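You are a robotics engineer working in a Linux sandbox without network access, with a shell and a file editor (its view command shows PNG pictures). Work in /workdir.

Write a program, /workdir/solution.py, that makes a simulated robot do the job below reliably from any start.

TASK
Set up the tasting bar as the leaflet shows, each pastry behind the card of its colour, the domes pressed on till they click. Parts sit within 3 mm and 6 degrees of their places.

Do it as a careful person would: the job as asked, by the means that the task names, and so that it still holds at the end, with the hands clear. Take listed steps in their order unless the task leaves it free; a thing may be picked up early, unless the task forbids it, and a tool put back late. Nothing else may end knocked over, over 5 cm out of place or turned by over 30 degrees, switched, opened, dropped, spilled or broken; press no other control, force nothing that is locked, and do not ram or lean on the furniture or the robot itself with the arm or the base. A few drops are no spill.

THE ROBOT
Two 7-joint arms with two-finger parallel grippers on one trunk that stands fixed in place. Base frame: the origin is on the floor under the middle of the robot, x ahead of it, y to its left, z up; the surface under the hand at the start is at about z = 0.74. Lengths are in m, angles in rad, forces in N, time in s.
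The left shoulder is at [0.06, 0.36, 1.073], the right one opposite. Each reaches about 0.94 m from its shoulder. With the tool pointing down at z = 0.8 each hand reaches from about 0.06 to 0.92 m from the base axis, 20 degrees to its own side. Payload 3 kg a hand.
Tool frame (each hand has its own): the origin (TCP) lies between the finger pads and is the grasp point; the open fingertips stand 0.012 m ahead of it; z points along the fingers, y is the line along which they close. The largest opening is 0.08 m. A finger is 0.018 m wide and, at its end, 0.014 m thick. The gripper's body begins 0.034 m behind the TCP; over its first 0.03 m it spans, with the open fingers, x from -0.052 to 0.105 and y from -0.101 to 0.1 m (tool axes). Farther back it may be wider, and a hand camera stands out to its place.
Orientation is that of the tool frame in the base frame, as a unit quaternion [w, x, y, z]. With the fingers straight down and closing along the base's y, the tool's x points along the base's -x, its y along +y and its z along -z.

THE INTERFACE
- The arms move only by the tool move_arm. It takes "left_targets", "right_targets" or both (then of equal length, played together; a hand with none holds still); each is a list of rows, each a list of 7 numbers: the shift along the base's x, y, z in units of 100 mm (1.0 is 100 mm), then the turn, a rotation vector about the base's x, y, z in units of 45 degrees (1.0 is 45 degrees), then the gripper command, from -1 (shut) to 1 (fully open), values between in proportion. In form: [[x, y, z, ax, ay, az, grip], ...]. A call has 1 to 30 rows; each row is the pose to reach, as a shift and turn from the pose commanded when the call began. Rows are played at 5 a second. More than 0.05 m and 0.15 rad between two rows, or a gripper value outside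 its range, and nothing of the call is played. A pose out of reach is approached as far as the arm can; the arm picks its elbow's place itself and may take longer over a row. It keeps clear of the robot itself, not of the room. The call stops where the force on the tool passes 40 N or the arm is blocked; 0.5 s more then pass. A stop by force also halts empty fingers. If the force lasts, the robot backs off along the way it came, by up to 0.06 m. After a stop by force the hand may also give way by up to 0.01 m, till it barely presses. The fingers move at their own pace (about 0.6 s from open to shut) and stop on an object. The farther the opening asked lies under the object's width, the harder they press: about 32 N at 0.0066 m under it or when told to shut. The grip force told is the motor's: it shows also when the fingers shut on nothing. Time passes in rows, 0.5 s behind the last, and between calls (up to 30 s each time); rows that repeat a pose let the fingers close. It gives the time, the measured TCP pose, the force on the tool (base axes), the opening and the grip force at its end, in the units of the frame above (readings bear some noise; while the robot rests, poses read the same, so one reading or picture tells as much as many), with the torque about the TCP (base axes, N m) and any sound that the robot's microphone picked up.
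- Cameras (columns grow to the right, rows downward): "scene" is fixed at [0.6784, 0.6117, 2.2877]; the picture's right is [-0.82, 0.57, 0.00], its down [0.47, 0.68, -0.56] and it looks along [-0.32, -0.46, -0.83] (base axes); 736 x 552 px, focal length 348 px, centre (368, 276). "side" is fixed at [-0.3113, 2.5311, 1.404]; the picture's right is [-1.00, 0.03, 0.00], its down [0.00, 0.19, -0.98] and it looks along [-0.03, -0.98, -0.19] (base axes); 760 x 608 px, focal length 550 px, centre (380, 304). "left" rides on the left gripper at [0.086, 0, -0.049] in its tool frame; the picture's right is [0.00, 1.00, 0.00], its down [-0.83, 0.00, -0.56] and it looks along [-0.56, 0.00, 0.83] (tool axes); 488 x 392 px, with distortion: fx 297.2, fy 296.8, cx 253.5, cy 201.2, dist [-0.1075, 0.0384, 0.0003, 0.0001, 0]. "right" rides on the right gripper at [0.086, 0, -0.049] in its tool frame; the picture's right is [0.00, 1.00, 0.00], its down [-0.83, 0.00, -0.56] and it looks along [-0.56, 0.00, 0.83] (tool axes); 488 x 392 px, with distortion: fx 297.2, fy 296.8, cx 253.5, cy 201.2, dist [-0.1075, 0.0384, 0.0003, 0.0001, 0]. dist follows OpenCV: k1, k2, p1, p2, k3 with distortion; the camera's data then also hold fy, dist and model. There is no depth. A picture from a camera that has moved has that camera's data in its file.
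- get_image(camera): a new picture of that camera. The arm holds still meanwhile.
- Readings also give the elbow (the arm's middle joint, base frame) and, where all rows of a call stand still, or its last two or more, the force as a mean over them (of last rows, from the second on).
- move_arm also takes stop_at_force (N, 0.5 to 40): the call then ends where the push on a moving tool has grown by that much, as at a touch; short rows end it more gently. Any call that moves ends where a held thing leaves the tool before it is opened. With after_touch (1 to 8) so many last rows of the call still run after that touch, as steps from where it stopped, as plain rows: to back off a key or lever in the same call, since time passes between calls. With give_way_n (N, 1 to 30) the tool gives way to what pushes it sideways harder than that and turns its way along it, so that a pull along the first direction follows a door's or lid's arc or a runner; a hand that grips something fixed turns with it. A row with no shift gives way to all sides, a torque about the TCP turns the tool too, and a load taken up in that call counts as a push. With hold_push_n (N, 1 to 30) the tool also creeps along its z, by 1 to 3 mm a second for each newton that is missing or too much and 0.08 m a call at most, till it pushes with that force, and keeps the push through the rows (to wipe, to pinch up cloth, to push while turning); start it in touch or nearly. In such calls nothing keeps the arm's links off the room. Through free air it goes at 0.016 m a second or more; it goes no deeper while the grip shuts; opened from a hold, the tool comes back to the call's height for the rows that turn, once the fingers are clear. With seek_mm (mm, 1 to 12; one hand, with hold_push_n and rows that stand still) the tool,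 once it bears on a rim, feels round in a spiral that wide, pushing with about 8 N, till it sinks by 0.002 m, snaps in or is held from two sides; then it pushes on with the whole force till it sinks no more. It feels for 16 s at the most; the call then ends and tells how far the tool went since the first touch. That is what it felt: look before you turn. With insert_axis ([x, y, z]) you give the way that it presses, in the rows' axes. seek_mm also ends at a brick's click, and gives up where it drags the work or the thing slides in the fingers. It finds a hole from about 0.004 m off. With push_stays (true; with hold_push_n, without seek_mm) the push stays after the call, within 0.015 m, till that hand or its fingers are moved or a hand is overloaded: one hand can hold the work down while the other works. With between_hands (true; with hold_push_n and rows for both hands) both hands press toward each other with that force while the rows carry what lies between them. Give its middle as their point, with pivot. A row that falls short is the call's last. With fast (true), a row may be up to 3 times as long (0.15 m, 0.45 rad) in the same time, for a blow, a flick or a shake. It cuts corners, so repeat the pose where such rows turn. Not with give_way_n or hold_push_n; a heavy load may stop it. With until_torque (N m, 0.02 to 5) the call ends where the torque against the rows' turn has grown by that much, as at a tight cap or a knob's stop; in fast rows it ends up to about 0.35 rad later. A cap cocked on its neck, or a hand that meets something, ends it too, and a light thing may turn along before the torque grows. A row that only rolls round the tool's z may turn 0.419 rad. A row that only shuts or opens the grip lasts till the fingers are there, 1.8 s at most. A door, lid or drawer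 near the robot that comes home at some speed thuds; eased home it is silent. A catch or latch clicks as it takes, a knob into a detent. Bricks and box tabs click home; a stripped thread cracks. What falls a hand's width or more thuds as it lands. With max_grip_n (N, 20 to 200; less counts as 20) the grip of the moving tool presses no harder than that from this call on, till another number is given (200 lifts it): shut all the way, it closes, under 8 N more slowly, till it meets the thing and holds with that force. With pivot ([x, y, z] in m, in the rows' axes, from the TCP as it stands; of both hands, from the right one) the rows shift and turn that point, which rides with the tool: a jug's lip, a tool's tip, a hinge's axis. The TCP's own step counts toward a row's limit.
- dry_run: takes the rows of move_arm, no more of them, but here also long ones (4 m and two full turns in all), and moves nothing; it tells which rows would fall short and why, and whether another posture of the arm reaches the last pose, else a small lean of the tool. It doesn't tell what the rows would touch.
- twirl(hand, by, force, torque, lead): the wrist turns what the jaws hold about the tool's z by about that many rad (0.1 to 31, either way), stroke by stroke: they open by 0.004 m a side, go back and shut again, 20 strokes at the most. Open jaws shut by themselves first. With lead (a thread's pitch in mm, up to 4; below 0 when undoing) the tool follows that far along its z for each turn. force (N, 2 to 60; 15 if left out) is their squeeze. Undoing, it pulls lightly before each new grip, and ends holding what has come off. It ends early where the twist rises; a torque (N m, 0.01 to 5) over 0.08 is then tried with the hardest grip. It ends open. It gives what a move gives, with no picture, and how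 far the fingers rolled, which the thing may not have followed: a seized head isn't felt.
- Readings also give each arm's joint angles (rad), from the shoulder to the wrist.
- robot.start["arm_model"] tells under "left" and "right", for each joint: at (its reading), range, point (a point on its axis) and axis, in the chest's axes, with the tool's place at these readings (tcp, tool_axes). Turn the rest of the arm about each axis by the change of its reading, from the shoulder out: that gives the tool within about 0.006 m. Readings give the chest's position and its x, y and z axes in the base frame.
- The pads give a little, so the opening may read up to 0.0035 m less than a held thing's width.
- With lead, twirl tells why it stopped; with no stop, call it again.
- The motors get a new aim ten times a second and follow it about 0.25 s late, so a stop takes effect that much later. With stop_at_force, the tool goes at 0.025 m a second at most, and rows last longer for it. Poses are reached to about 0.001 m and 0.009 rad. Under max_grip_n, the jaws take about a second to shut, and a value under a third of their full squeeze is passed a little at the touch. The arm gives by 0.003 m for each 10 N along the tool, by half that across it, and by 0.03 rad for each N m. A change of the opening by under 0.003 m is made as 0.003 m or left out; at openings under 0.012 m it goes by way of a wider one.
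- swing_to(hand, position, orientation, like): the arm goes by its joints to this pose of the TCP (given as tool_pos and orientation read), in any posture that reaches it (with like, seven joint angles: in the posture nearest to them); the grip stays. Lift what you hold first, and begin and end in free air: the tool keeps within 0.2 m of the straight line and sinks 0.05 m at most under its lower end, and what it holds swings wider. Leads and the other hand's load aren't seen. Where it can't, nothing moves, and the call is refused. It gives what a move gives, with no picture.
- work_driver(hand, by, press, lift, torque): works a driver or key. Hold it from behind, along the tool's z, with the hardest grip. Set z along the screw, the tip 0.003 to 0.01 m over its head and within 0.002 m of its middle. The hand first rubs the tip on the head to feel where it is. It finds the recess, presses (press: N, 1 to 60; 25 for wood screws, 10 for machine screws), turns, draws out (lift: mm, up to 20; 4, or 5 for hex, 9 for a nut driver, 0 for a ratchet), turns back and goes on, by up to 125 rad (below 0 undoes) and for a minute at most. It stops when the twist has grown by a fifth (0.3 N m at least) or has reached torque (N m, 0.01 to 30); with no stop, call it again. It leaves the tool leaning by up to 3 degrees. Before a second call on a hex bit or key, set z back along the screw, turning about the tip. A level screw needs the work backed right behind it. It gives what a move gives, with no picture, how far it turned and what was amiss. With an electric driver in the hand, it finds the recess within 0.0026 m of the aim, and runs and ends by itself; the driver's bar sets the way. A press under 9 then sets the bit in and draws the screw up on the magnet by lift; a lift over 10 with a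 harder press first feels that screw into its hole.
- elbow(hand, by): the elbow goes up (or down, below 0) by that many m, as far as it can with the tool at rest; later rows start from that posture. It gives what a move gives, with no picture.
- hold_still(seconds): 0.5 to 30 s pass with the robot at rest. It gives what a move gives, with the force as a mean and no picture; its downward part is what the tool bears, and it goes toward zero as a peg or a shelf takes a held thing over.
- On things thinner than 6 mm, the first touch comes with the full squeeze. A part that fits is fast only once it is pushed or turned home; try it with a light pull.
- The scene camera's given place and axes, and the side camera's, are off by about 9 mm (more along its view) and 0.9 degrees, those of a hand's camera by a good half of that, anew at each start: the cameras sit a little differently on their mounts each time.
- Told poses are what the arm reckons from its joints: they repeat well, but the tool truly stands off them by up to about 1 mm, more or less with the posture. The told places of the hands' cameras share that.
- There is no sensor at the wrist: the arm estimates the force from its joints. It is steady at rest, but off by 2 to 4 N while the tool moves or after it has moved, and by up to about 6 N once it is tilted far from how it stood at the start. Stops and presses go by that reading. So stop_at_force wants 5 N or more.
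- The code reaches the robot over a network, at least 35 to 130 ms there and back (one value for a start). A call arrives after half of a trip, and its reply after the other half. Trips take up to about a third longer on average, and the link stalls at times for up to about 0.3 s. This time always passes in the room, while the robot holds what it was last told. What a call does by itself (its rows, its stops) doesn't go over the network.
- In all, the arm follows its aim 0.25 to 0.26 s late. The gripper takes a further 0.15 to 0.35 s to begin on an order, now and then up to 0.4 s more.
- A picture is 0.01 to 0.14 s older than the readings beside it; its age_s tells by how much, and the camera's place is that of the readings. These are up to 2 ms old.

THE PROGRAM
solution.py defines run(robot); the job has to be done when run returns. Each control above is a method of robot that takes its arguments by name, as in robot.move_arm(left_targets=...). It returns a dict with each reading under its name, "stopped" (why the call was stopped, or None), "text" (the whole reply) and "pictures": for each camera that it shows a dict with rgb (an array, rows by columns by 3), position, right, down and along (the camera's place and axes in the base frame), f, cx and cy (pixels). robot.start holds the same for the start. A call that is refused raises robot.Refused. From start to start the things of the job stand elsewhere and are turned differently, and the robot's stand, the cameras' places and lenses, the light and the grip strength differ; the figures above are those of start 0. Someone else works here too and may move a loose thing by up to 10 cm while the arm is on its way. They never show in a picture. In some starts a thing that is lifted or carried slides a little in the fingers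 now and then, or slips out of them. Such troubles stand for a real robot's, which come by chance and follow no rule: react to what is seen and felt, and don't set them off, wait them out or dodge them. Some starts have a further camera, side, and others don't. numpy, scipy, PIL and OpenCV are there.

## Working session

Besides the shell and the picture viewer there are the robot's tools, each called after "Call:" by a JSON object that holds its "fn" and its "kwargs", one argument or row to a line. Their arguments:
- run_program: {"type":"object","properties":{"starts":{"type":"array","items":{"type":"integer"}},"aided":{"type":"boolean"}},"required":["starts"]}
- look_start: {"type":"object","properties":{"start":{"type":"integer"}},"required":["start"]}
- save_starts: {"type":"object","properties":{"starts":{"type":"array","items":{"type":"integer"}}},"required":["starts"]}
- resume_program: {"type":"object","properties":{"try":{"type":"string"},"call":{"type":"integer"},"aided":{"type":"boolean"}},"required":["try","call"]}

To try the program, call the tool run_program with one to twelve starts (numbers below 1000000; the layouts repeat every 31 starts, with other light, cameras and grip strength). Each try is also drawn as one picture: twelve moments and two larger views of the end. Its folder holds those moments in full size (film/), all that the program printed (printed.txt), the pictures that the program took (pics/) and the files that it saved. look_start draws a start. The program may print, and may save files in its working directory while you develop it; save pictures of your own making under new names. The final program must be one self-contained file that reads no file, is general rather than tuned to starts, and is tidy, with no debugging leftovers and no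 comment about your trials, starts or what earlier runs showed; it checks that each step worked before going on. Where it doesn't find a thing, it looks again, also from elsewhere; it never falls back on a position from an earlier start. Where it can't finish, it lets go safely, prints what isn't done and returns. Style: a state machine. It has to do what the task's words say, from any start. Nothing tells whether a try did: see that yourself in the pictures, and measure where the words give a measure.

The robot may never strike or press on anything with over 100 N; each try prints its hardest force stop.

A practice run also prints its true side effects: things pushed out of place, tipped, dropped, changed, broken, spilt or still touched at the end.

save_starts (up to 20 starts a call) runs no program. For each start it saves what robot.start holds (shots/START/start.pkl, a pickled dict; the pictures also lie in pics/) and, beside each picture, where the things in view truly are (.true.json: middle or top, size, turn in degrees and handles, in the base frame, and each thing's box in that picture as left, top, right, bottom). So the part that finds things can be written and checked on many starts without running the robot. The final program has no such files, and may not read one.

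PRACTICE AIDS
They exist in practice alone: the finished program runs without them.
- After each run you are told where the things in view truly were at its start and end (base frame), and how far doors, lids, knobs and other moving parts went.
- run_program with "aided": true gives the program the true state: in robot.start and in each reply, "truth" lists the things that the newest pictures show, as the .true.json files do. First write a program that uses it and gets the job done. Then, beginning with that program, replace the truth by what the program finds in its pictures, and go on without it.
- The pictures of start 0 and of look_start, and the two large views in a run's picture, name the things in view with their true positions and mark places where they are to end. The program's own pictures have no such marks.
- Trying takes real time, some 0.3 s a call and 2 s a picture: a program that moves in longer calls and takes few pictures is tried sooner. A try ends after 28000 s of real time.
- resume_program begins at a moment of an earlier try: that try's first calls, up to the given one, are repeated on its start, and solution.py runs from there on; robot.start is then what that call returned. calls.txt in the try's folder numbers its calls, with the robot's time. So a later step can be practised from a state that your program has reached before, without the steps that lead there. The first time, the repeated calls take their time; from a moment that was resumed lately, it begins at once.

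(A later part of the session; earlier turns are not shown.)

```bash
cd /workdir; cat dev/src/00_head* dev/src/02_parts* dev/src/05_arm* dev/src/10_view*
```

```text
"""Sets up the tasting bar: cups, pastries, domes, cards, toothpick pot, rods and sign, in the leaflet's order.

The hand cameras are calibrated on the finger pads and the board. Parts are spotted by colour and measured by
fitting their outlines; a planner picks the hand, the grip and a clear path; a state machine does and checks each step.
"""
import copy
import itertools
import math
from collections import Counter, namedtuple
from enum import Enum, auto

import cv2
import numpy as np
from scipy.optimize import least_squares
from scipy.spatial.transform import Rotation

DEG = math.pi / 180
UP = np.array([0.0, 0.0, 1.0])
TOOL_DOWN = np.diag([-1.0, 1.0, -1.0])


# ---------------------------------------------------------------- geometry (metres, radians)

def unit(v):
    v = np.asarray(v, float)
    return v / np.maximum(np.linalg.norm(v, axis=-1, keepdims=True), 1e-12)


def wrap(angle, period=2 * math.pi):
    return (angle + period / 2) % period - period / 2


def turn(rotation_vector):
    return cv2.Rodrigues(np.array(rotation_vector, float))[0]


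def corners(x, y, z):
    return np.array(list(itertools.product(x, y, z)), float)


class Frame:
    """A place and three axes. Calling it takes points from its own axes to those it is given in."""

    def __init__(self, origin, axes=np.eye(3)):
        self.origin, self.axes = np.array(origin, float), axes

    def __call__(self, points):
        return np.asarray(points, float) @ self.axes.T + self.origin

    def __matmul__(self, other):
        return Frame(self(other.origin), self.axes @ other.axes)

    def local(self, points):
        return (np.asarray(points, float) - self.origin) @ self.axes

    def inverse(self):
        return Frame(-self.origin @ self.axes, self.axes.T)

    def moved(self, change):
        """This frame after a shift and a turn (six numbers) in its own axes."""
        return self @ Frame(change[:3], turn(change[3:]))

    @property
    def yaw(self):
        return math.atan2(self.axes[1, 0], self.axes[0, 0])

    @property
    def tilt(self):
        return math.acos(np.clip(self.axes[2, 2], -1, 1))


def upright(place, yaw=0.0):
    return Frame(place, turn(yaw * UP))


def apart(a, b):
    """The distance of two places as seen from above."""
    return math.hypot(a[0] - b[0], a[1] - b[1])


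def pose_at(point, yaw, pitch=0.0, roll=0.0):
    """A tool pose. Yaw counts whole turns; pitch leans the tool about its closing axis, camera side up."""
    return np.array([point[0], point[1], point[2], yaw, pitch, roll], float)


def tool_axes(poses):
    return Rotation.from_euler('ZYX', np.asarray(poses)[..., 3:]).as_matrix() @ TOOL_DOWN


def tool_frame(pose):
    return Frame(pose[:3], tool_axes(pose))


def tool_pose(frame, near_yaw):
    yaw, pitch, roll = Rotation.from_matrix(frame.axes @ TOOL_DOWN).as_euler('ZYX')
    return pose_at(frame.origin, near_yaw + wrap(yaw - near_yaw), pitch, roll)


def raised(poses, by):
    return poses + np.array([0, 0, by, 0, 0, 0])


# ---------------------------------------------------------------- the table and the board

TABLE_Z = 0.74
WORK_X, WORK_Y = (0.22, 1.02), (-0.74, 0.78)

# The board's x runs from left to right as its front shows it, its y from the front to the back.
BOARD_HALF, BOARD_TOP = (0.2, 0.0725), 0.03
WELL_X, WELL_Y = (-0.145, -0.067, 0.011, 0.089), -0.0005
SLOT_Y = -0.0525
POT_WELL_X = 0.165
HOLE_X, HOLE_Y = (-0.1, 0.1), 0.0545
FLAVOURS = ('green', 'yellow', 'purple', 'brown')       # from left to right, as the leaflet shows them


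class Solid:
    """An upright box with rounded corners in its frame; without half widths it is a cylinder."""

    def __init__(self, frame, half, radius, low, high):
        self.frame, self.half, self.radius, self.low, self.high = frame, half, radius, low, high
        angle = np.arange(12) * math.pi / 6
        ring = radius * np.c_[np.cos(angle), np.sin(angle), 0 * angle]
        box = corners({-half[0], half[0]}, {-half[1], half[1]}, (low, high))
        self.hull = frame((box[:, None] + ring).reshape(-1, 3))
        self.bounds = self.hull.min(axis=0), self.hull.max(axis=0)

    def distance(self, points):
        p = self.frame.local(points)
        x, y = np.abs(p[..., 0]) - self.half[0], np.abs(p[..., 1]) - self.half[1]
        side = np.hypot(np.maximum(x, 0), np.maximum(y, 0)) + np.minimum(np.maximum(x, y), 0) - self.radius
        end = np.maximum(self.low - p[..., 2], p[..., 2] - self.high)
        return np.hypot(np.maximum(side, 0), np.maximum(end, 0)) + np.minimum(np.maximum(side, end), 0)


# ---------------------------------------------------------------- the arms

ROWS_A_SECOND, MOST_ROWS = 5, 30
FULL_OPENING = 0.08
PLAIN_POSTURE = [-0.32, -0.4, 0.0, 2.3, 0.0, 1.45, -0.32]


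class Link:
    """The connection to the robot; keeps the newest readings and the sounds heard."""

    def __init__(self, robot):
        self.robot, self.readings, self.sounds = robot, robot.start, []

    def call(self, control, **arguments):
        reply = getattr(self.robot, control)(**arguments)
        if 'left_tool_pos' in reply:
            self.readings = reply
        if reply.get('heard'):
            self.sounds.append(str(reply['heard']))
        return reply


class Arm:
    """One arm with its gripper and its hand camera."""

    def __init__(self, link, name):
        self.link, self.name = link, name
        self.side = 1.0 if name == 'left' else -1.0
        start = link.robot.start
        model = start['arm_model'][name]
        self.shoulder = np.array(start['chest position']) + model['point'][0]
        self.yaw_range = model['range'][6]
        self.yaw, self.asked_opening, self.camera = 0.0, FULL_OPENING, None
        self.park = pose_at((0.42, 0.48 * self.side, 1.12), 0.0, 15 * DEG)

    def read(self, what):
        return np.array(self.link.readings[f'{self.name}_{what}'], float)

    @property
    def tool(self):
        return Frame(self.read('tool_pos'), Rotation.from_quat(np.roll(self.read('orientation'), -1)).as_matrix())

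    @property
    def pose(self):
        return tool_pose(self.tool, self.yaw)

    @property
    def opening(self):
        return float(self.read('grip_width'))

    @property
    def push(self):
        """The upward force on the tool."""
        return float(self.read('ft_force')[2])

    @property
    def squeeze(self):
        return float(self.read('grasp_force'))

    @property
    def twist(self):
        """The roll of the upper arm, which creeps away from zero as the hand goes round the table."""
        return abs(self.read('joint angles')[2])

    def swing_home(self):
        """Goes by the joints to the parking pose, in the arm's plain posture."""
        x, y, z, w = Rotation.from_matrix(tool_axes(self.park)).as_quat()
        try:
            self.link.call('swing_to', hand=self.name, position=self.park[:3].tolist(), orientation=[w, x, y, z], like=PLAIN_POSTURE)
            self.yaw = self.park[3]
        except self.link.robot.Refused as refusal:
            print('The arm could not be parked:', refusal)

    def rows(self, shifts, turns, openings=None):
        openings = np.full(len(shifts), self.asked_opening) if openings is None else np.array(openings)
        grips = np.clip(2 * openings / FULL_OPENING - 1, -1, 1)
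        return {f'{self.name}_targets': np.c_[shifts * 10, turns / (45 * DEG), grips].tolist()}

    def rows_to(self, poses):
        tool = self.tool
        turns = Rotation.from_matrix(tool_axes(poses) @ tool.axes.T).as_rotvec()
        past_half_turn = np.abs(turns[:, 2] - (poses[:, 3] - self.pose[3])) > math.pi
        turns[past_half_turn] -= 2 * math.pi * unit(turns[past_half_turn])
        return self.rows(poses[:, :3] - tool.origin, turns)

    def play(self, poses, **options):
        """Plays these poses, one a row. Returns whether the arm got through them all."""
        calls = max(len(poses) / MOST_ROWS, np.ptp(np.array(poses)[:, 3]) / (130 * DEG))
        for part in np.array_split(np.array(poses), math.ceil(calls)):
            reply = self.link.call('move_arm', **self.rows_to(part), **options)
            self.yaw = min(part[:, 3], key=lambda yaw: abs(wrap(yaw - self.pose[3])))
            if reply['stopped'] or 'out of reach' in reply['text']:
                return False
        return True

    def move(self, *waypoints, speed=0.18):
        """Goes through the waypoints in straight lines and comes to rest. Returns whether it got there."""
        poses = spaced([self.pose, *waypoints], speed / ROWS_A_SECOND, 0.125)
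        return self.play(poses + [poses[-1]])

    def rise(self, by, speed=0.1):
        return self.move(raised(self.pose, by), speed=speed)

    def lower(self, goal, force, step=0.004):
        """Goes down to the goal until it is there or touches something; returns the height left.

        The force is estimated and may jump in free air, so a touch counts when it repeats at the same height.
        """
        last_stop = math.inf
        while True:
            height = self.pose[2] - goal[2]
            heights = np.linspace(height, 0, max(1, math.ceil(height / step)) + 1)[1:]
            arrived = self.play([raised(goal, z) for z in heights], stop_at_force=force)
            height = self.pose[2] - goal[2]
            if arrived or height < 0.0012 or height > last_stop - 0.001:
                return height
            last_stop, goal = height, raised(self.pose, -height)

    def nudge(self, shift, **options):
        """Shifts the commanded pose, also while the tool presses on something."""
        shifts = np.outer([0.5, 1, 1], shift)
        return self.link.call('move_arm', **self.rows(shifts, 0 * shifts), **options)

    def set_opening(self, opening, **options):
        self.asked_opening = opening
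        self.nudge(np.zeros(3), **options)

    def cradle(self, openings, sink):
        """Takes the fingers through these openings, one a row, while the tool sinks a little."""
        shifts = np.outer(np.minimum(np.arange(1, len(openings) + 1) / 2, 1), -sink * UP)
        self.asked_opening = openings[-1]
        self.link.call('move_arm', **self.rows(shifts, 0 * shifts, openings))

    def can_follow(self, waypoints):
        """Asks the robot whether the arm can go through these waypoints from where it is."""
        poses = [a + (b - a) * t for a, b in itertools.pairwise([self.pose, *waypoints])
                 for t in np.linspace(0, 1, math.ceil(abs(b[3] - a[3]) / (45 * DEG) + 1e-9) + 1)[1:]]
        try:
            return 'fall short' not in self.link.call('dry_run', **self.rows_to(np.array(poses)))['text']
        except self.link.robot.Refused:
            return False

    def look(self):
        picture = self.link.call('get_image', camera=self.name)['pictures'][self.name]
        self.camera = self.camera or Camera(picture, self.tool)
        return View(picture, self.camera, self.opening)


def spaced(waypoints, shift_step, turn_step):
    """Poses along the waypoints, at most one step apart, with a soft start and stop on each leg."""
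    poses = []
    for a, b in itertools.pairwise(waypoints):
        steps = max(np.linalg.norm(b[:3] - a[:3]) / shift_step, np.linalg.norm(b[3:] - a[3:]) / turn_step)
        weights = np.ones(1) if steps < 0.5 else np.r_[0.5, np.ones(math.ceil(steps - 1 + 1e-9)), 0.5]
        if steps > 0.01 or not poses:
            poses += [a + (b - a) * t for t in np.cumsum(weights) / weights.sum()]
    return poses


# ---------------------------------------------------------------- pictures

class Camera:
    """What is known about a hand camera: its told seat in the tool, the correction to it, its colour cast."""

    def __init__(self, picture, tool):
        self.seat = tool.inverse() @ told_frame(picture)
        self.correction = np.zeros(6)
        self.table_tint = None


def told_frame(picture):
    u, _, vt = np.linalg.svd(np.array([picture['right'], picture['down'], picture['along']], float).T)
    return Frame(picture['position'], u @ vt)


class View:
    """One picture of a hand camera, with its colours scaled so that the table top is (1, 1, 1)."""

    def __init__(self, picture, camera, opening):
        self.camera, self.opening = camera, opening
        self.told = told_frame(picture)
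        self.tool = self.told @ camera.seat.inverse()
        self.focal = np.array([picture['f'], picture.get('fy', picture['f'])])
        self.centre = np.array([picture['cx'], picture['cy']])
        self.dist = np.array(picture.get('dist', np.zeros(5)), float)
        self.clear = np.ones(picture['rgb'].shape[:2], np.uint8)
        self.update()
        rgb = cv2.GaussianBlur(picture['rgb'].astype(np.float32), (0, 0), 0.6) + 4.0
        self.colour = rgb / self.table_colour(rgb)
        log = np.log(cv2.GaussianBlur(self.colour, (0, 0), 0.7))
        self.light, self.red, self.yellow = log.mean(axis=2), log[..., 0] - log[..., 1], log[..., 1] - log[..., 2]

    def correct(self, correction):
        self.frame = self.told.moved(correction)
        self.place = self.frame.origin

    def update(self):
        """Applies the camera's correction and leaves out the fingers."""
        self.correct(self.camera.correction)
        self.clear[:] = 1
        for side in (1, -1):
            for piece in finger_pieces(side, self.opening):
                self.hide(self.tool(piece))

    def table_colour(self, rgb):
        x, y = np.meshgrid(np.arange(*WORK_X, 0.005), np.arange(*WORK_Y, 0.005))
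        pixels = self.project(np.stack([x, y, 0 * x + TABLE_Z], -1))
        seen = np.log(sample(rgb, np.vstack([pixels[self.sees(pixels)], self.centre])))
        tints = -np.diff(seen, axis=1)
        tint = np.median(tints, axis=0) if self.camera.table_tint is None else self.camera.table_tint
        level = np.median(seen[:, 1])
        for radius in ((0.15, 0.08, 0.05) if self.camera.table_tint is None else (0.04,)):
            near = np.linalg.norm(tints - tint, axis=1) < radius
            if near.sum() > 0.1 * len(near):
                tint, level = np.median(tints[near], axis=0), np.median(seen[near, 1])
        if self.camera.table_tint is None:
            self.camera.table_tint = tint
        return np.exp(level + np.array([tint[0], 0, -tint[1]])).astype(np.float32)

    def hide(self, points, margin=3):
        """Leaves out what lies behind the convex body with these corner points."""
        hull = cv2.convexHull(np.clip(self.project(points), -2000, 2000).round().astype(np.int32))
        cv2.fillConvexPoly(self.clear, hull, 0)
        cv2.polylines(self.clear, [hull], True, 0, 2 * margin + 1)

    def without(self, solids):
        """A copy that also leaves out these solids."""
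        view = copy.copy(self)
        view.clear = self.clear.copy()
        for solid in solids:
            points = solid.hull[self.frame.local(solid.hull)[:, 2] > 0.005]
            if len(points) > 2:
                view.hide(points, 1)
        return view

    def project(self, points):
        """Pixels of points; those behind the camera or far off its axis land outside the picture."""
        q = self.frame.local(points)
        depth = np.maximum(q[..., 2], 1e-4)
        x, y = np.clip(q[..., 0] / depth, -9, 9), np.clip(q[..., 1] / depth, -9, 9)
        r2 = np.minimum(x * x + y * y, 2.5)
        k1, k2, p1, p2, k3 = self.dist
        gain = 1 + r2 * (k1 + r2 * (k2 + r2 * k3))
        xy = np.stack([x * gain + 2 * p1 * x * y + p2 * (r2 + 2 * x * x),
                       y * gain + p1 * (r2 + 2 * y * y) + 2 * p2 * x * y], -1)
        return xy * self.focal + self.centre

    def rays(self, pixels):
        k = np.array([[self.focal[0], 0, self.centre[0]], [0, self.focal[1], self.centre[1]], [0, 0, 1]])
        n = cv2.undistortPointsIter(np.asarray(pixels, float).reshape(-1, 1, 2), k, self.dist, None, None,
                                    (cv2.TERM_CRITERIA_COUNT, 15, 0)).reshape(-1, 2)
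        return unit(np.c_[n, np.ones(len(n))] @ self.frame.axes.T)

    def on_level(self, pixels, z):
        d = self.rays(pixels)
        return self.place + d * ((z - self.place[2]) / np.minimum(d[:, 2], -1e-3))[:, None]

    def inside(self, pixels, margin=2.0):
        rows, columns = self.clear.shape
        return np.all((pixels > margin) & (pixels < np.array([columns, rows]) - 1 - margin), axis=-1)

    def sees(self, pixels, margin=2.0):
        """Which pixels lie in the picture and clear of the fingers and of what they hold."""
        return self.inside(pixels, margin) & (sample(self.clear, pixels) > 0)


def sample(image, pixels):
    """The image's values at any array of pixels."""
    flat = np.asarray(pixels, np.float32).reshape(-1, 2)
    padded = np.pad(flat, ((0, 256 - len(flat) % 256), (0, 0))).reshape(-1, 256, 2)
    out = cv2.remap(image, padded, None, cv2.INTER_LINEAR, borderMode=cv2.BORDER_REPLICATE)
    return out.reshape((-1,) + image.shape[2:])[:len(flat)].reshape(pixels.shape[:-1] + image.shape[2:])


def finger_pieces(side, opening):
    """A finger as two convex pieces, in the tool frame."""
    inner = opening / 2
    tip = corners((-0.009, 0.0095), (inner, inner + 0.0145), (-0.007, 0.0095))
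    shank = np.vstack([corners((-0.009, 0.0105), (inner + 0.007, inner + 0.016), (-0.007,)),
                       corners((-0.011, 0.011), (inner + 0.010, inner + 0.028), (-0.030,))])
    return [piece * [1, side, 1] for piece in (tip, shank)]
```

```bash
cd /workdir; cat dev/src/15_edges* dev/src/20_board* dev/src/22_leaflet*
```

```text
# ---------------------------------------------------------------- fitting outlines to pictures
# An outline is an array with a row per edge point: place, outward normal, tangent, and the mix of
# (red, green, blue) that rises outward across the edge.

LIGHTER = np.array([1, 1, 1]) / 3


def edge_line(a, b, normal, count, mix):
    a, b = np.array(a, float), np.array(b, float)
    places = a + (b - a) * np.linspace(0, 1, count)[:, None]
    return np.hstack([places, np.tile(np.r_[normal, unit(b - a), mix], (count, 1))])


def edge_ring(centre, radius, count, mix):
    angle = np.arange(count) * 2 * math.pi / count
    out = np.c_[np.cos(angle), np.sin(angle), 0 * angle]
    return np.hstack([np.array(centre) + radius * out, out, np.cross(UP, out), np.tile(mix, (count, 1))])


def revolved(profile, count=32):
    """The corner points of a round body, from (radius, height) pairs."""
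    return np.vstack([edge_ring((0, 0, z), radius, count, LIGHTER)[:, :3] for radius, z in profile])


def silhouette(points, eye, count, mix):
    """The outline of the convex body with these corner points, as seen from the eye."""
    look = unit(points.mean(axis=0) - eye)
    right = unit(np.cross(look, (0.3, 0.1, 1.0)))
    flat = (points - eye) @ np.c_[right, np.cross(look, right)] / ((points - eye) @ look)[:, None]
    order = cv2.convexHull((flat * 1000).astype(np.float32), returnPoints=False).ravel()
    order = np.r_[order, order[0]]
    run = np.r_[0, np.cumsum(np.linalg.norm(np.diff(flat[order], axis=0), axis=1))]
    at = np.interp((np.arange(count) + 0.5) / count * run[-1], run, np.arange(len(run)))
    a, b = points[order[at.astype(int)]], points[order[at.astype(int) + 1]]
    places = a + (b - a) * (at % 1)[:, None]
    normals = unit(np.cross(b - a, places - eye))
    normals *= np.sign(np.sum(normals * (places - points.mean(axis=0)), axis=1))[:, None]
    return np.hstack([places, normals, unit(np.cross(places - eye, normals)), np.tile(mix, (count, 1))])


def facing(outline, eye):
    """How far each edge's normal points toward the eye, from -1 to 1."""
    return np.sum(unit(eye - outline[:, :3]) * outline[:, 3:6], axis=1)


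class Match:
    """The edges of a picture that lie within `reach` pixels of an outline."""

    def __init__(self, view, outline, frame, reach, colour=None):
        pixels = view.project(frame(outline[:, :3]))
        along = unit(view.project(frame(outline[:, :3] + outline[:, 6:9] * 1e-4)) - pixels)
        across = np.c_[-along[:, 1], along[:, 0]]
        outward = view.project(frame(outline[:, :3] + outline[:, 3:6] * 1e-4)) - pixels
        across *= np.where(np.sum(outward * across, axis=1) < 0, -1, 1)[:, None]
        offsets = np.arange(-reach - 1, reach + 1.01, 0.5)
        scan = pixels[:, None] + offsets[:, None] * across[:, None]
        image = view.colour if colour is None else colour
        profile = sum(sample(image, scan + k * along[:, None]) for k in (-1, 0, 1)) / 3
        level = np.sum(profile * outline[:, None, 9:], axis=2) / (0.15 + profile.mean(axis=(1, 2)))[:, None]
        slope = level[:, 2:] - level[:, :-2]
        peak, row = 1 + np.argmax(slope[:, 1:-1], axis=1), np.arange(len(outline))
        before, top, after = slope[row, peak - 1], slope[row, peak], slope[row, peak + 1]
        fine = np.clip(0.5 * (before - after) / np.minimum(before - 2 * top + after, -1e-9), -1, 1)
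        found = pixels + (offsets[peak + 1] + 0.5 * fine)[:, None] * across
        visible = view.sees if colour is None else view.inside
        seen = visible(pixels) & visible(found)
        good = seen & (top > 0.03) & (top >= before) & (top >= after)
        self.view, self.seen = view, int(seen.sum())
        self.points, self.found, self.across = outline[good, :3], found[good], across[good]

    def misses(self, frame):
        return np.sum((self.view.project(frame(self.points)) - self.found) * self.across, axis=1)


def solve(misses, start, slack, reach):
    """Robust least squares over the unknowns that have some slack; the slack also ties them to zero."""
    free, scale = np.flatnonzero(slack), max(0.6, reach / 4)

    def filled(x):
        full = np.zeros(len(slack))
        full[free] = x * slack[free]
        return full

    def residuals(x):
        e = misses(filled(x))
        return np.r_[np.sign(e) * scale * np.sqrt(np.log1p((e / scale) ** 2)), x]

    return filled(least_squares(residuals, start[free] / slack[free], ftol=1e-4, x_scale=1.0, max_nfev=25).x)


Fit = namedtuple('Fit', 'frame share count')


def fit_body(views, shape, frame, slack, reaches=(8, 4, 2), about=None, start=np.zeros(6)):
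    """Fits a body's outline to the views; the slack is given in the axes `about` (by default its own).

    Returns its frame, the share of its visible outline that fits, and the count of these edge points.
    """
    about = about or frame
    held, change, slack = about.inverse() @ frame, np.array(start, float), np.array(slack, float)
    for reach in reaches:
        frame = about.moved(change) @ held
        matches = [Match(view, shape(frame.local(view.place)), frame, reach) for view in views]

        def misses(trial):
            trial_frame = about.moved(trial) @ held
            return np.concatenate([match.misses(trial_frame) for match in matches])

        change = solve(misses, change, slack, reach)
    count = int(np.sum(np.abs(misses(change)) < 1.2))
    return Fit(about.moved(change) @ held, count / max(1, sum(match.seen for match in matches)), count)


# ---------------------------------------------------------------- spotting things by their colour
# A patch is a rounded rectangle at some height that a colour test fills, with a rim round it that it leaves empty.

Patch = namedtuple('Patch', 'test height half radius rim')


def level_map(views, test, grid, z):
    """On the level z: 1 where the views pass the test, -1 where they fail it, 0 where none sees the place."""
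    points = np.dstack([*grid, np.full(grid[0].shape, z)])
    total, weights = np.zeros(grid[0].shape), np.zeros(grid[0].shape)
    for view in views:
        distance2 = np.sum((points - view.place) ** 2, axis=2)
        near = distance2 < 0.7 ** 2
        pixels = view.project(points[near])
        weight = view.sees(pixels) / distance2[near] ** 2
        total[near] += weight * (2 * sample(test(view).astype(np.float32), pixels) - 1)
        weights[near] += weight
    return (total / np.maximum(weights, 1e-9)).astype(np.float32)


def spot(views, patches, level, window, step, yaw_step, least, most):
    """Scores and coarse frames of up to `most` bodies that stand on the level, best first; window is (centre, half width)."""
    spans = [WORK_X, WORK_Y] if window is None else [(c - window[1], c + window[1]) for c in window[0][:2]]
    grid = np.meshgrid(*[np.arange(*span, step) for span in spans], indexing='ij')
    maps = [level_map(views, patch.test, grid, level + patch.height) for patch in patches]
    yaws = np.arange(0, math.pi, yaw_step) if yaw_step else [0.0]
    best, best_yaw = np.full(grid[0].shape, -1.0), np.zeros(grid[0].shape)
    for yaw in yaws:
        scores = []
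        for patch, evidence in zip(patches, maps):
            n = int((math.hypot(*patch.half) + patch.radius + patch.rim) / step) + 1
            gx, gy = np.meshgrid(*[np.arange(-n, n + 1) * step] * 2, indexing='ij')
            c, s = math.cos(yaw), math.sin(yaw)
            beyond = np.hypot(np.maximum(np.abs(c * gx + s * gy) - patch.half[0], 0),
                              np.maximum(np.abs(c * gy - s * gx) - patch.half[1], 0)) - patch.radius
            core, rim = beyond <= 0, (beyond > 0) & (beyond < patch.rim)
            kernel = (core / core.sum() - rim / rim.sum()) / 2
            scores.append(cv2.filter2D(evidence, -1, kernel, borderType=cv2.BORDER_CONSTANT))
        score = (np.min(scores, axis=0) * 3 + np.mean(scores, axis=0)) / 4
        best_yaw[score > best] = yaw
        best = np.maximum(best, score)
    found = []
    spacing = max(0.03, max(patch.half[0] for patch in patches))
    while len(found) < most and best.max() > least:
        at = np.unravel_index(np.argmax(best), best.shape)
        found.append((best[at], upright((grid[0][at], grid[1][at], level), best_yaw[at])))
        best[np.hypot(grid[0] - grid[0][at], grid[1] - grid[1][at]) < spacing] = -1
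    return found


# ---------------------------------------------------------------- the board and the cameras' calibration

OFF_BOARD = np.array([-1.0, 0.0, 1.0])
PAD_FRONT, PAD_THICK, PAD_TIP, PAD_ROOT = 0.009, 0.009, 0.0088, -0.0062


def board_rim(eye):
    """The top edges of the board that stand against the table."""
    (x, y), z = BOARD_HALF, BOARD_TOP
    rim = np.vstack([edge_line((-x + 0.005, s * y, z), (x - 0.005, s * y, z), (0, s, 0), 50, OFF_BOARD) for s in (1, -1)]
                    + [edge_line((s * x, -y + 0.005, z), (s * x, y - 0.005, z), (s, 0, 0), 30, OFF_BOARD) for s in (1, -1)])
    return rim[facing(rim, eye) < -0.01]


def board_band(eye):
    """The edges of the patterned band on the board's front."""
    x, y, low, high = 0.1957, -BOARD_HALF[1], 0.0078, 0.0241
    band = np.vstack([edge_line((-x, y, z), (x, y, z), (0, 0, s), 50, -OFF_BOARD) for s, z in ((1, high), (-1, low))]
                     + [edge_line((s * x, y, low + 0.002), (s * x, y, high - 0.002), (s, 0, 0), 6, -OFF_BOARD) for s in (1, -1)])
    return band[unit(eye - band[:, :3])[:, 1] < -0.25]


def board_outline(eye):
    z = BOARD_TOP - 0.0008
    cuts = [edge_ring((POT_WELL_X, WELL_Y, z), 0.0178, 24, LIGHTER)]
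    cuts += [edge_ring((x, HOLE_Y, z), 0.005, 12, LIGHTER) for x in HOLE_X]
    for x in WELL_X:
        cuts.append(edge_ring((x, WELL_Y, z), 0.027, 24, LIGHTER))
        for s in (1, -1):
            y = SLOT_Y + s * 0.002
            cuts.append(edge_line((x - 0.022, y, z), (x + 0.022, y, z), (0, s, 0), 8, LIGHTER))
            cuts.append(edge_line((x + s * 0.0255, SLOT_Y - 0.0005, z), (x + s * 0.0255, SLOT_Y + 0.0005, z),
                                  (s, 0, 0), 3, LIGHTER))
    cuts = np.vstack(cuts)
    return np.vstack([board_rim(eye), board_band(eye), cuts[np.abs(facing(cuts, eye)) < unit(eye - cuts[:, :3])[:, 2]]])


def pad_outline(opening):
    """The edges of the two black finger pads, in the tool frame."""
    lines = []
    for s in (1, -1):
        inner, outer = s * opening / 2, s * (opening / 2 + PAD_THICK)
        lines += [
            edge_line((PAD_FRONT, outer, PAD_ROOT + 0.002), (PAD_FRONT, outer, PAD_TIP - 0.002), (0, s, 0), 12, LIGHTER),
            edge_line((PAD_FRONT, inner + s * 0.001, PAD_TIP), (PAD_FRONT, outer - s * 0.002, PAD_TIP), (0, 0, 1), 10, LIGHTER),
            edge_line((-PAD_FRONT, inner + s * 0.001, PAD_ROOT), (-PAD_FRONT, inner + s * 0.005, PAD_ROOT), (0, 0, -1), 8, LIGHTER),
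            edge_line((-PAD_FRONT, inner, PAD_ROOT + 0.001), (-PAD_FRONT, inner, PAD_ROOT + 0.004), (0, -s, 0), 6, LIGHTER)]
    return np.vstack(lines)


def find_pads(views):
    """The shift of the camera that puts the pads where a coarse search finds them in the views' mean."""
    view = views[0]
    light = cv2.GaussianBlur(np.log(np.mean([v.colour.mean(axis=2) for v in views], axis=0)), (0, 0), 1.5)
    outline = pad_outline(view.opening)
    step = np.arange(-0.018, 0.0181, 0.0015)
    shifts = corners(step, step, 1.5 * step)
    view.correct(np.zeros(6))
    sides = [view.tool(outline[:, :3] + s * 0.0018 * outline[:, 3:6]) for s in (1, -1)]
    outer, inner = [sample(light, view.project(p - (shifts @ view.told.axes.T)[:, None])) for p in sides]
    return shifts[np.argmax(np.clip(outer - inner, -0.5, 0.8).mean(axis=1))]


def is_board(view):
    return (view.red > 0.16) & (view.yellow > 0.03) & (view.red + view.yellow > 0.3)


def spot_board(views):
    """A coarse frame of the board, its front told from its back by the dark slots; None if it isn't seen."""
    found = spot(views, [Patch(is_board, BOARD_TOP, BOARD_HALF, 0, 0.02)], TABLE_Z, None, 0.004, 2 * DEG, 0.3, 1)
    if not found:
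        return None
    board = fit_body(views, board_rim, found[0][1], (0.02, 0.02, 0, 0, 0, 0.1), (10, 5)).frame
    slots = corners(np.add.outer(WELL_X, np.linspace(-0.02, 0.02, 9)).ravel(), [SLOT_Y], [BOARD_TOP])
    across = np.linspace(-0.008, 0.008, 17)[:, None, None] * np.array([0, 1, 0])

    def slot_depth(trial):
        depth = 0.0
        for view in views:
            pixels = view.project(trial(slots + across))
            light = sample(view.light, pixels)
            depth += np.sum((np.median(light, axis=0) - light.min(axis=0))[view.sees(pixels).all(axis=0)])
        return depth

    return max((upright(board.origin, board.yaw + half_turn) for half_turn in (0, math.pi)), key=slot_depth)


def calibrate(views, coarse):
    """Corrects one camera's seat from its finger pads and the board. Returns the fit of the board."""
    camera, first = views[0].camera, views[0]
    mean = np.mean([view.colour for view in views], axis=0)
    unknowns = np.r_[camera.correction, np.zeros(6)]
    slack = np.array([0.02, 0.02, 0.02, 0.03, 0.03, 0.03, 0.05, 0.05, 0.02, 0, 0, 0.1])
    for reach in (10, 5, 3, 2):
        board, shape = coarse.moved(unknowns[6:]), board_rim if reach > 3 else board_outline
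        pads = Match(first, pad_outline(first.opening), first.tool, max(3, reach * 0.6), mean)
        matches = [Match(view, shape(board.local(view.place)), board, reach) for view in views]

        def misses(trial):
            for view in views:
                view.correct(trial[:6])
            trial_board = coarse.moved(trial[6:])
            return np.concatenate([match.misses(trial_board) for match in matches] + [pads.misses(first.tool)] * 3)

        unknowns = solve(misses, unknowns, slack, reach)
        count = int(np.sum(np.abs(misses(unknowns)) < 1.0))
        camera.correction = unknowns[:6]
        for view in views:
            view.update()
    return Fit(coarse.moved(unknowns[6:]), count / (sum(match.seen for match in matches) + 3 * pads.seen), count)


# ---------------------------------------------------------------- the leaflet on its stand

LEAFLET_HALF, LEAFLET_LENGTH, LEAFLET_LEAN = 0.21, 0.303, 30 * DEG
OFF_WHITE = np.array([0.3, -0.3, -1.0])


def is_paper(view):
    return (view.red < -0.035) & (view.red > -0.17) & (view.yellow < -0.02) & (view.yellow > -0.2) & (view.light > -0.25)


def on_leaflet(across, up):
    """Points of the sheet in its own frame: x to the right as it is read, y to the back."""
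    return corners(across, up, [0]) @ turn((math.pi / 2 - LEAFLET_LEAN, 0, 0)).T + 0.004 * UP


def leaflet_outline(eye):
    a, b, c, d = on_leaflet((-LEAFLET_HALF, LEAFLET_HALF), (0, 0.2))
    return np.vstack([edge_line(a, c, unit(a - b), 60, OFF_WHITE), edge_line(a, b, (-1, 0, 0), 30, OFF_WHITE),
                      edge_line(c, d, (1, 0, 0), 30, OFF_WHITE)])


def find_leaflet(views):
    """The frame of the middle of the leaflet's lower edge, or None if no leaflet faces the robot."""
    across, up = np.linspace(-0.2, 0.2, 9), np.linspace(0.006, 0.12, 4)
    inner = on_leaflet(across, up)
    outer = np.vstack([on_leaflet(across, [-0.012]), on_leaflet((-0.222, 0.222), up)])
    xs, ys = np.arange(0.7, 1.2, 0.008), np.arange(-0.8, 0.8, 0.008)
    grid = np.meshgrid(xs, ys, indexing='ij')
    maps = {z: level_map(views, is_paper, grid, TABLE_Z + z) for z in np.unique(np.r_[inner[:, 2], outer[:, 2]])}

    def evidence(points, yaw):
        return np.mean([np.roll(maps[z], (-round(x / 0.008), -round(y / 0.008)), (0, 1))
                        for (x, y), z in zip((points @ turn(yaw * UP).T)[:, :2], points[:, 2])], axis=0)

    yaws = np.arange(-114, -65, 3) * DEG
    scores = np.array([evidence(inner, yaw) - evidence(outer, yaw) for yaw in yaws])
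    k, i, j = np.unravel_index(np.argmax(scores), scores.shape)
    if scores[k, i, j] < 0.5:
        return None
    coarse = upright((xs[i], ys[j], TABLE_Z), yaws[k])
    return fit_body(views, leaflet_outline, coarse, (0.02, 0.02, 0, 0, 0, 0.1), (12, 6, 3)).frame
```

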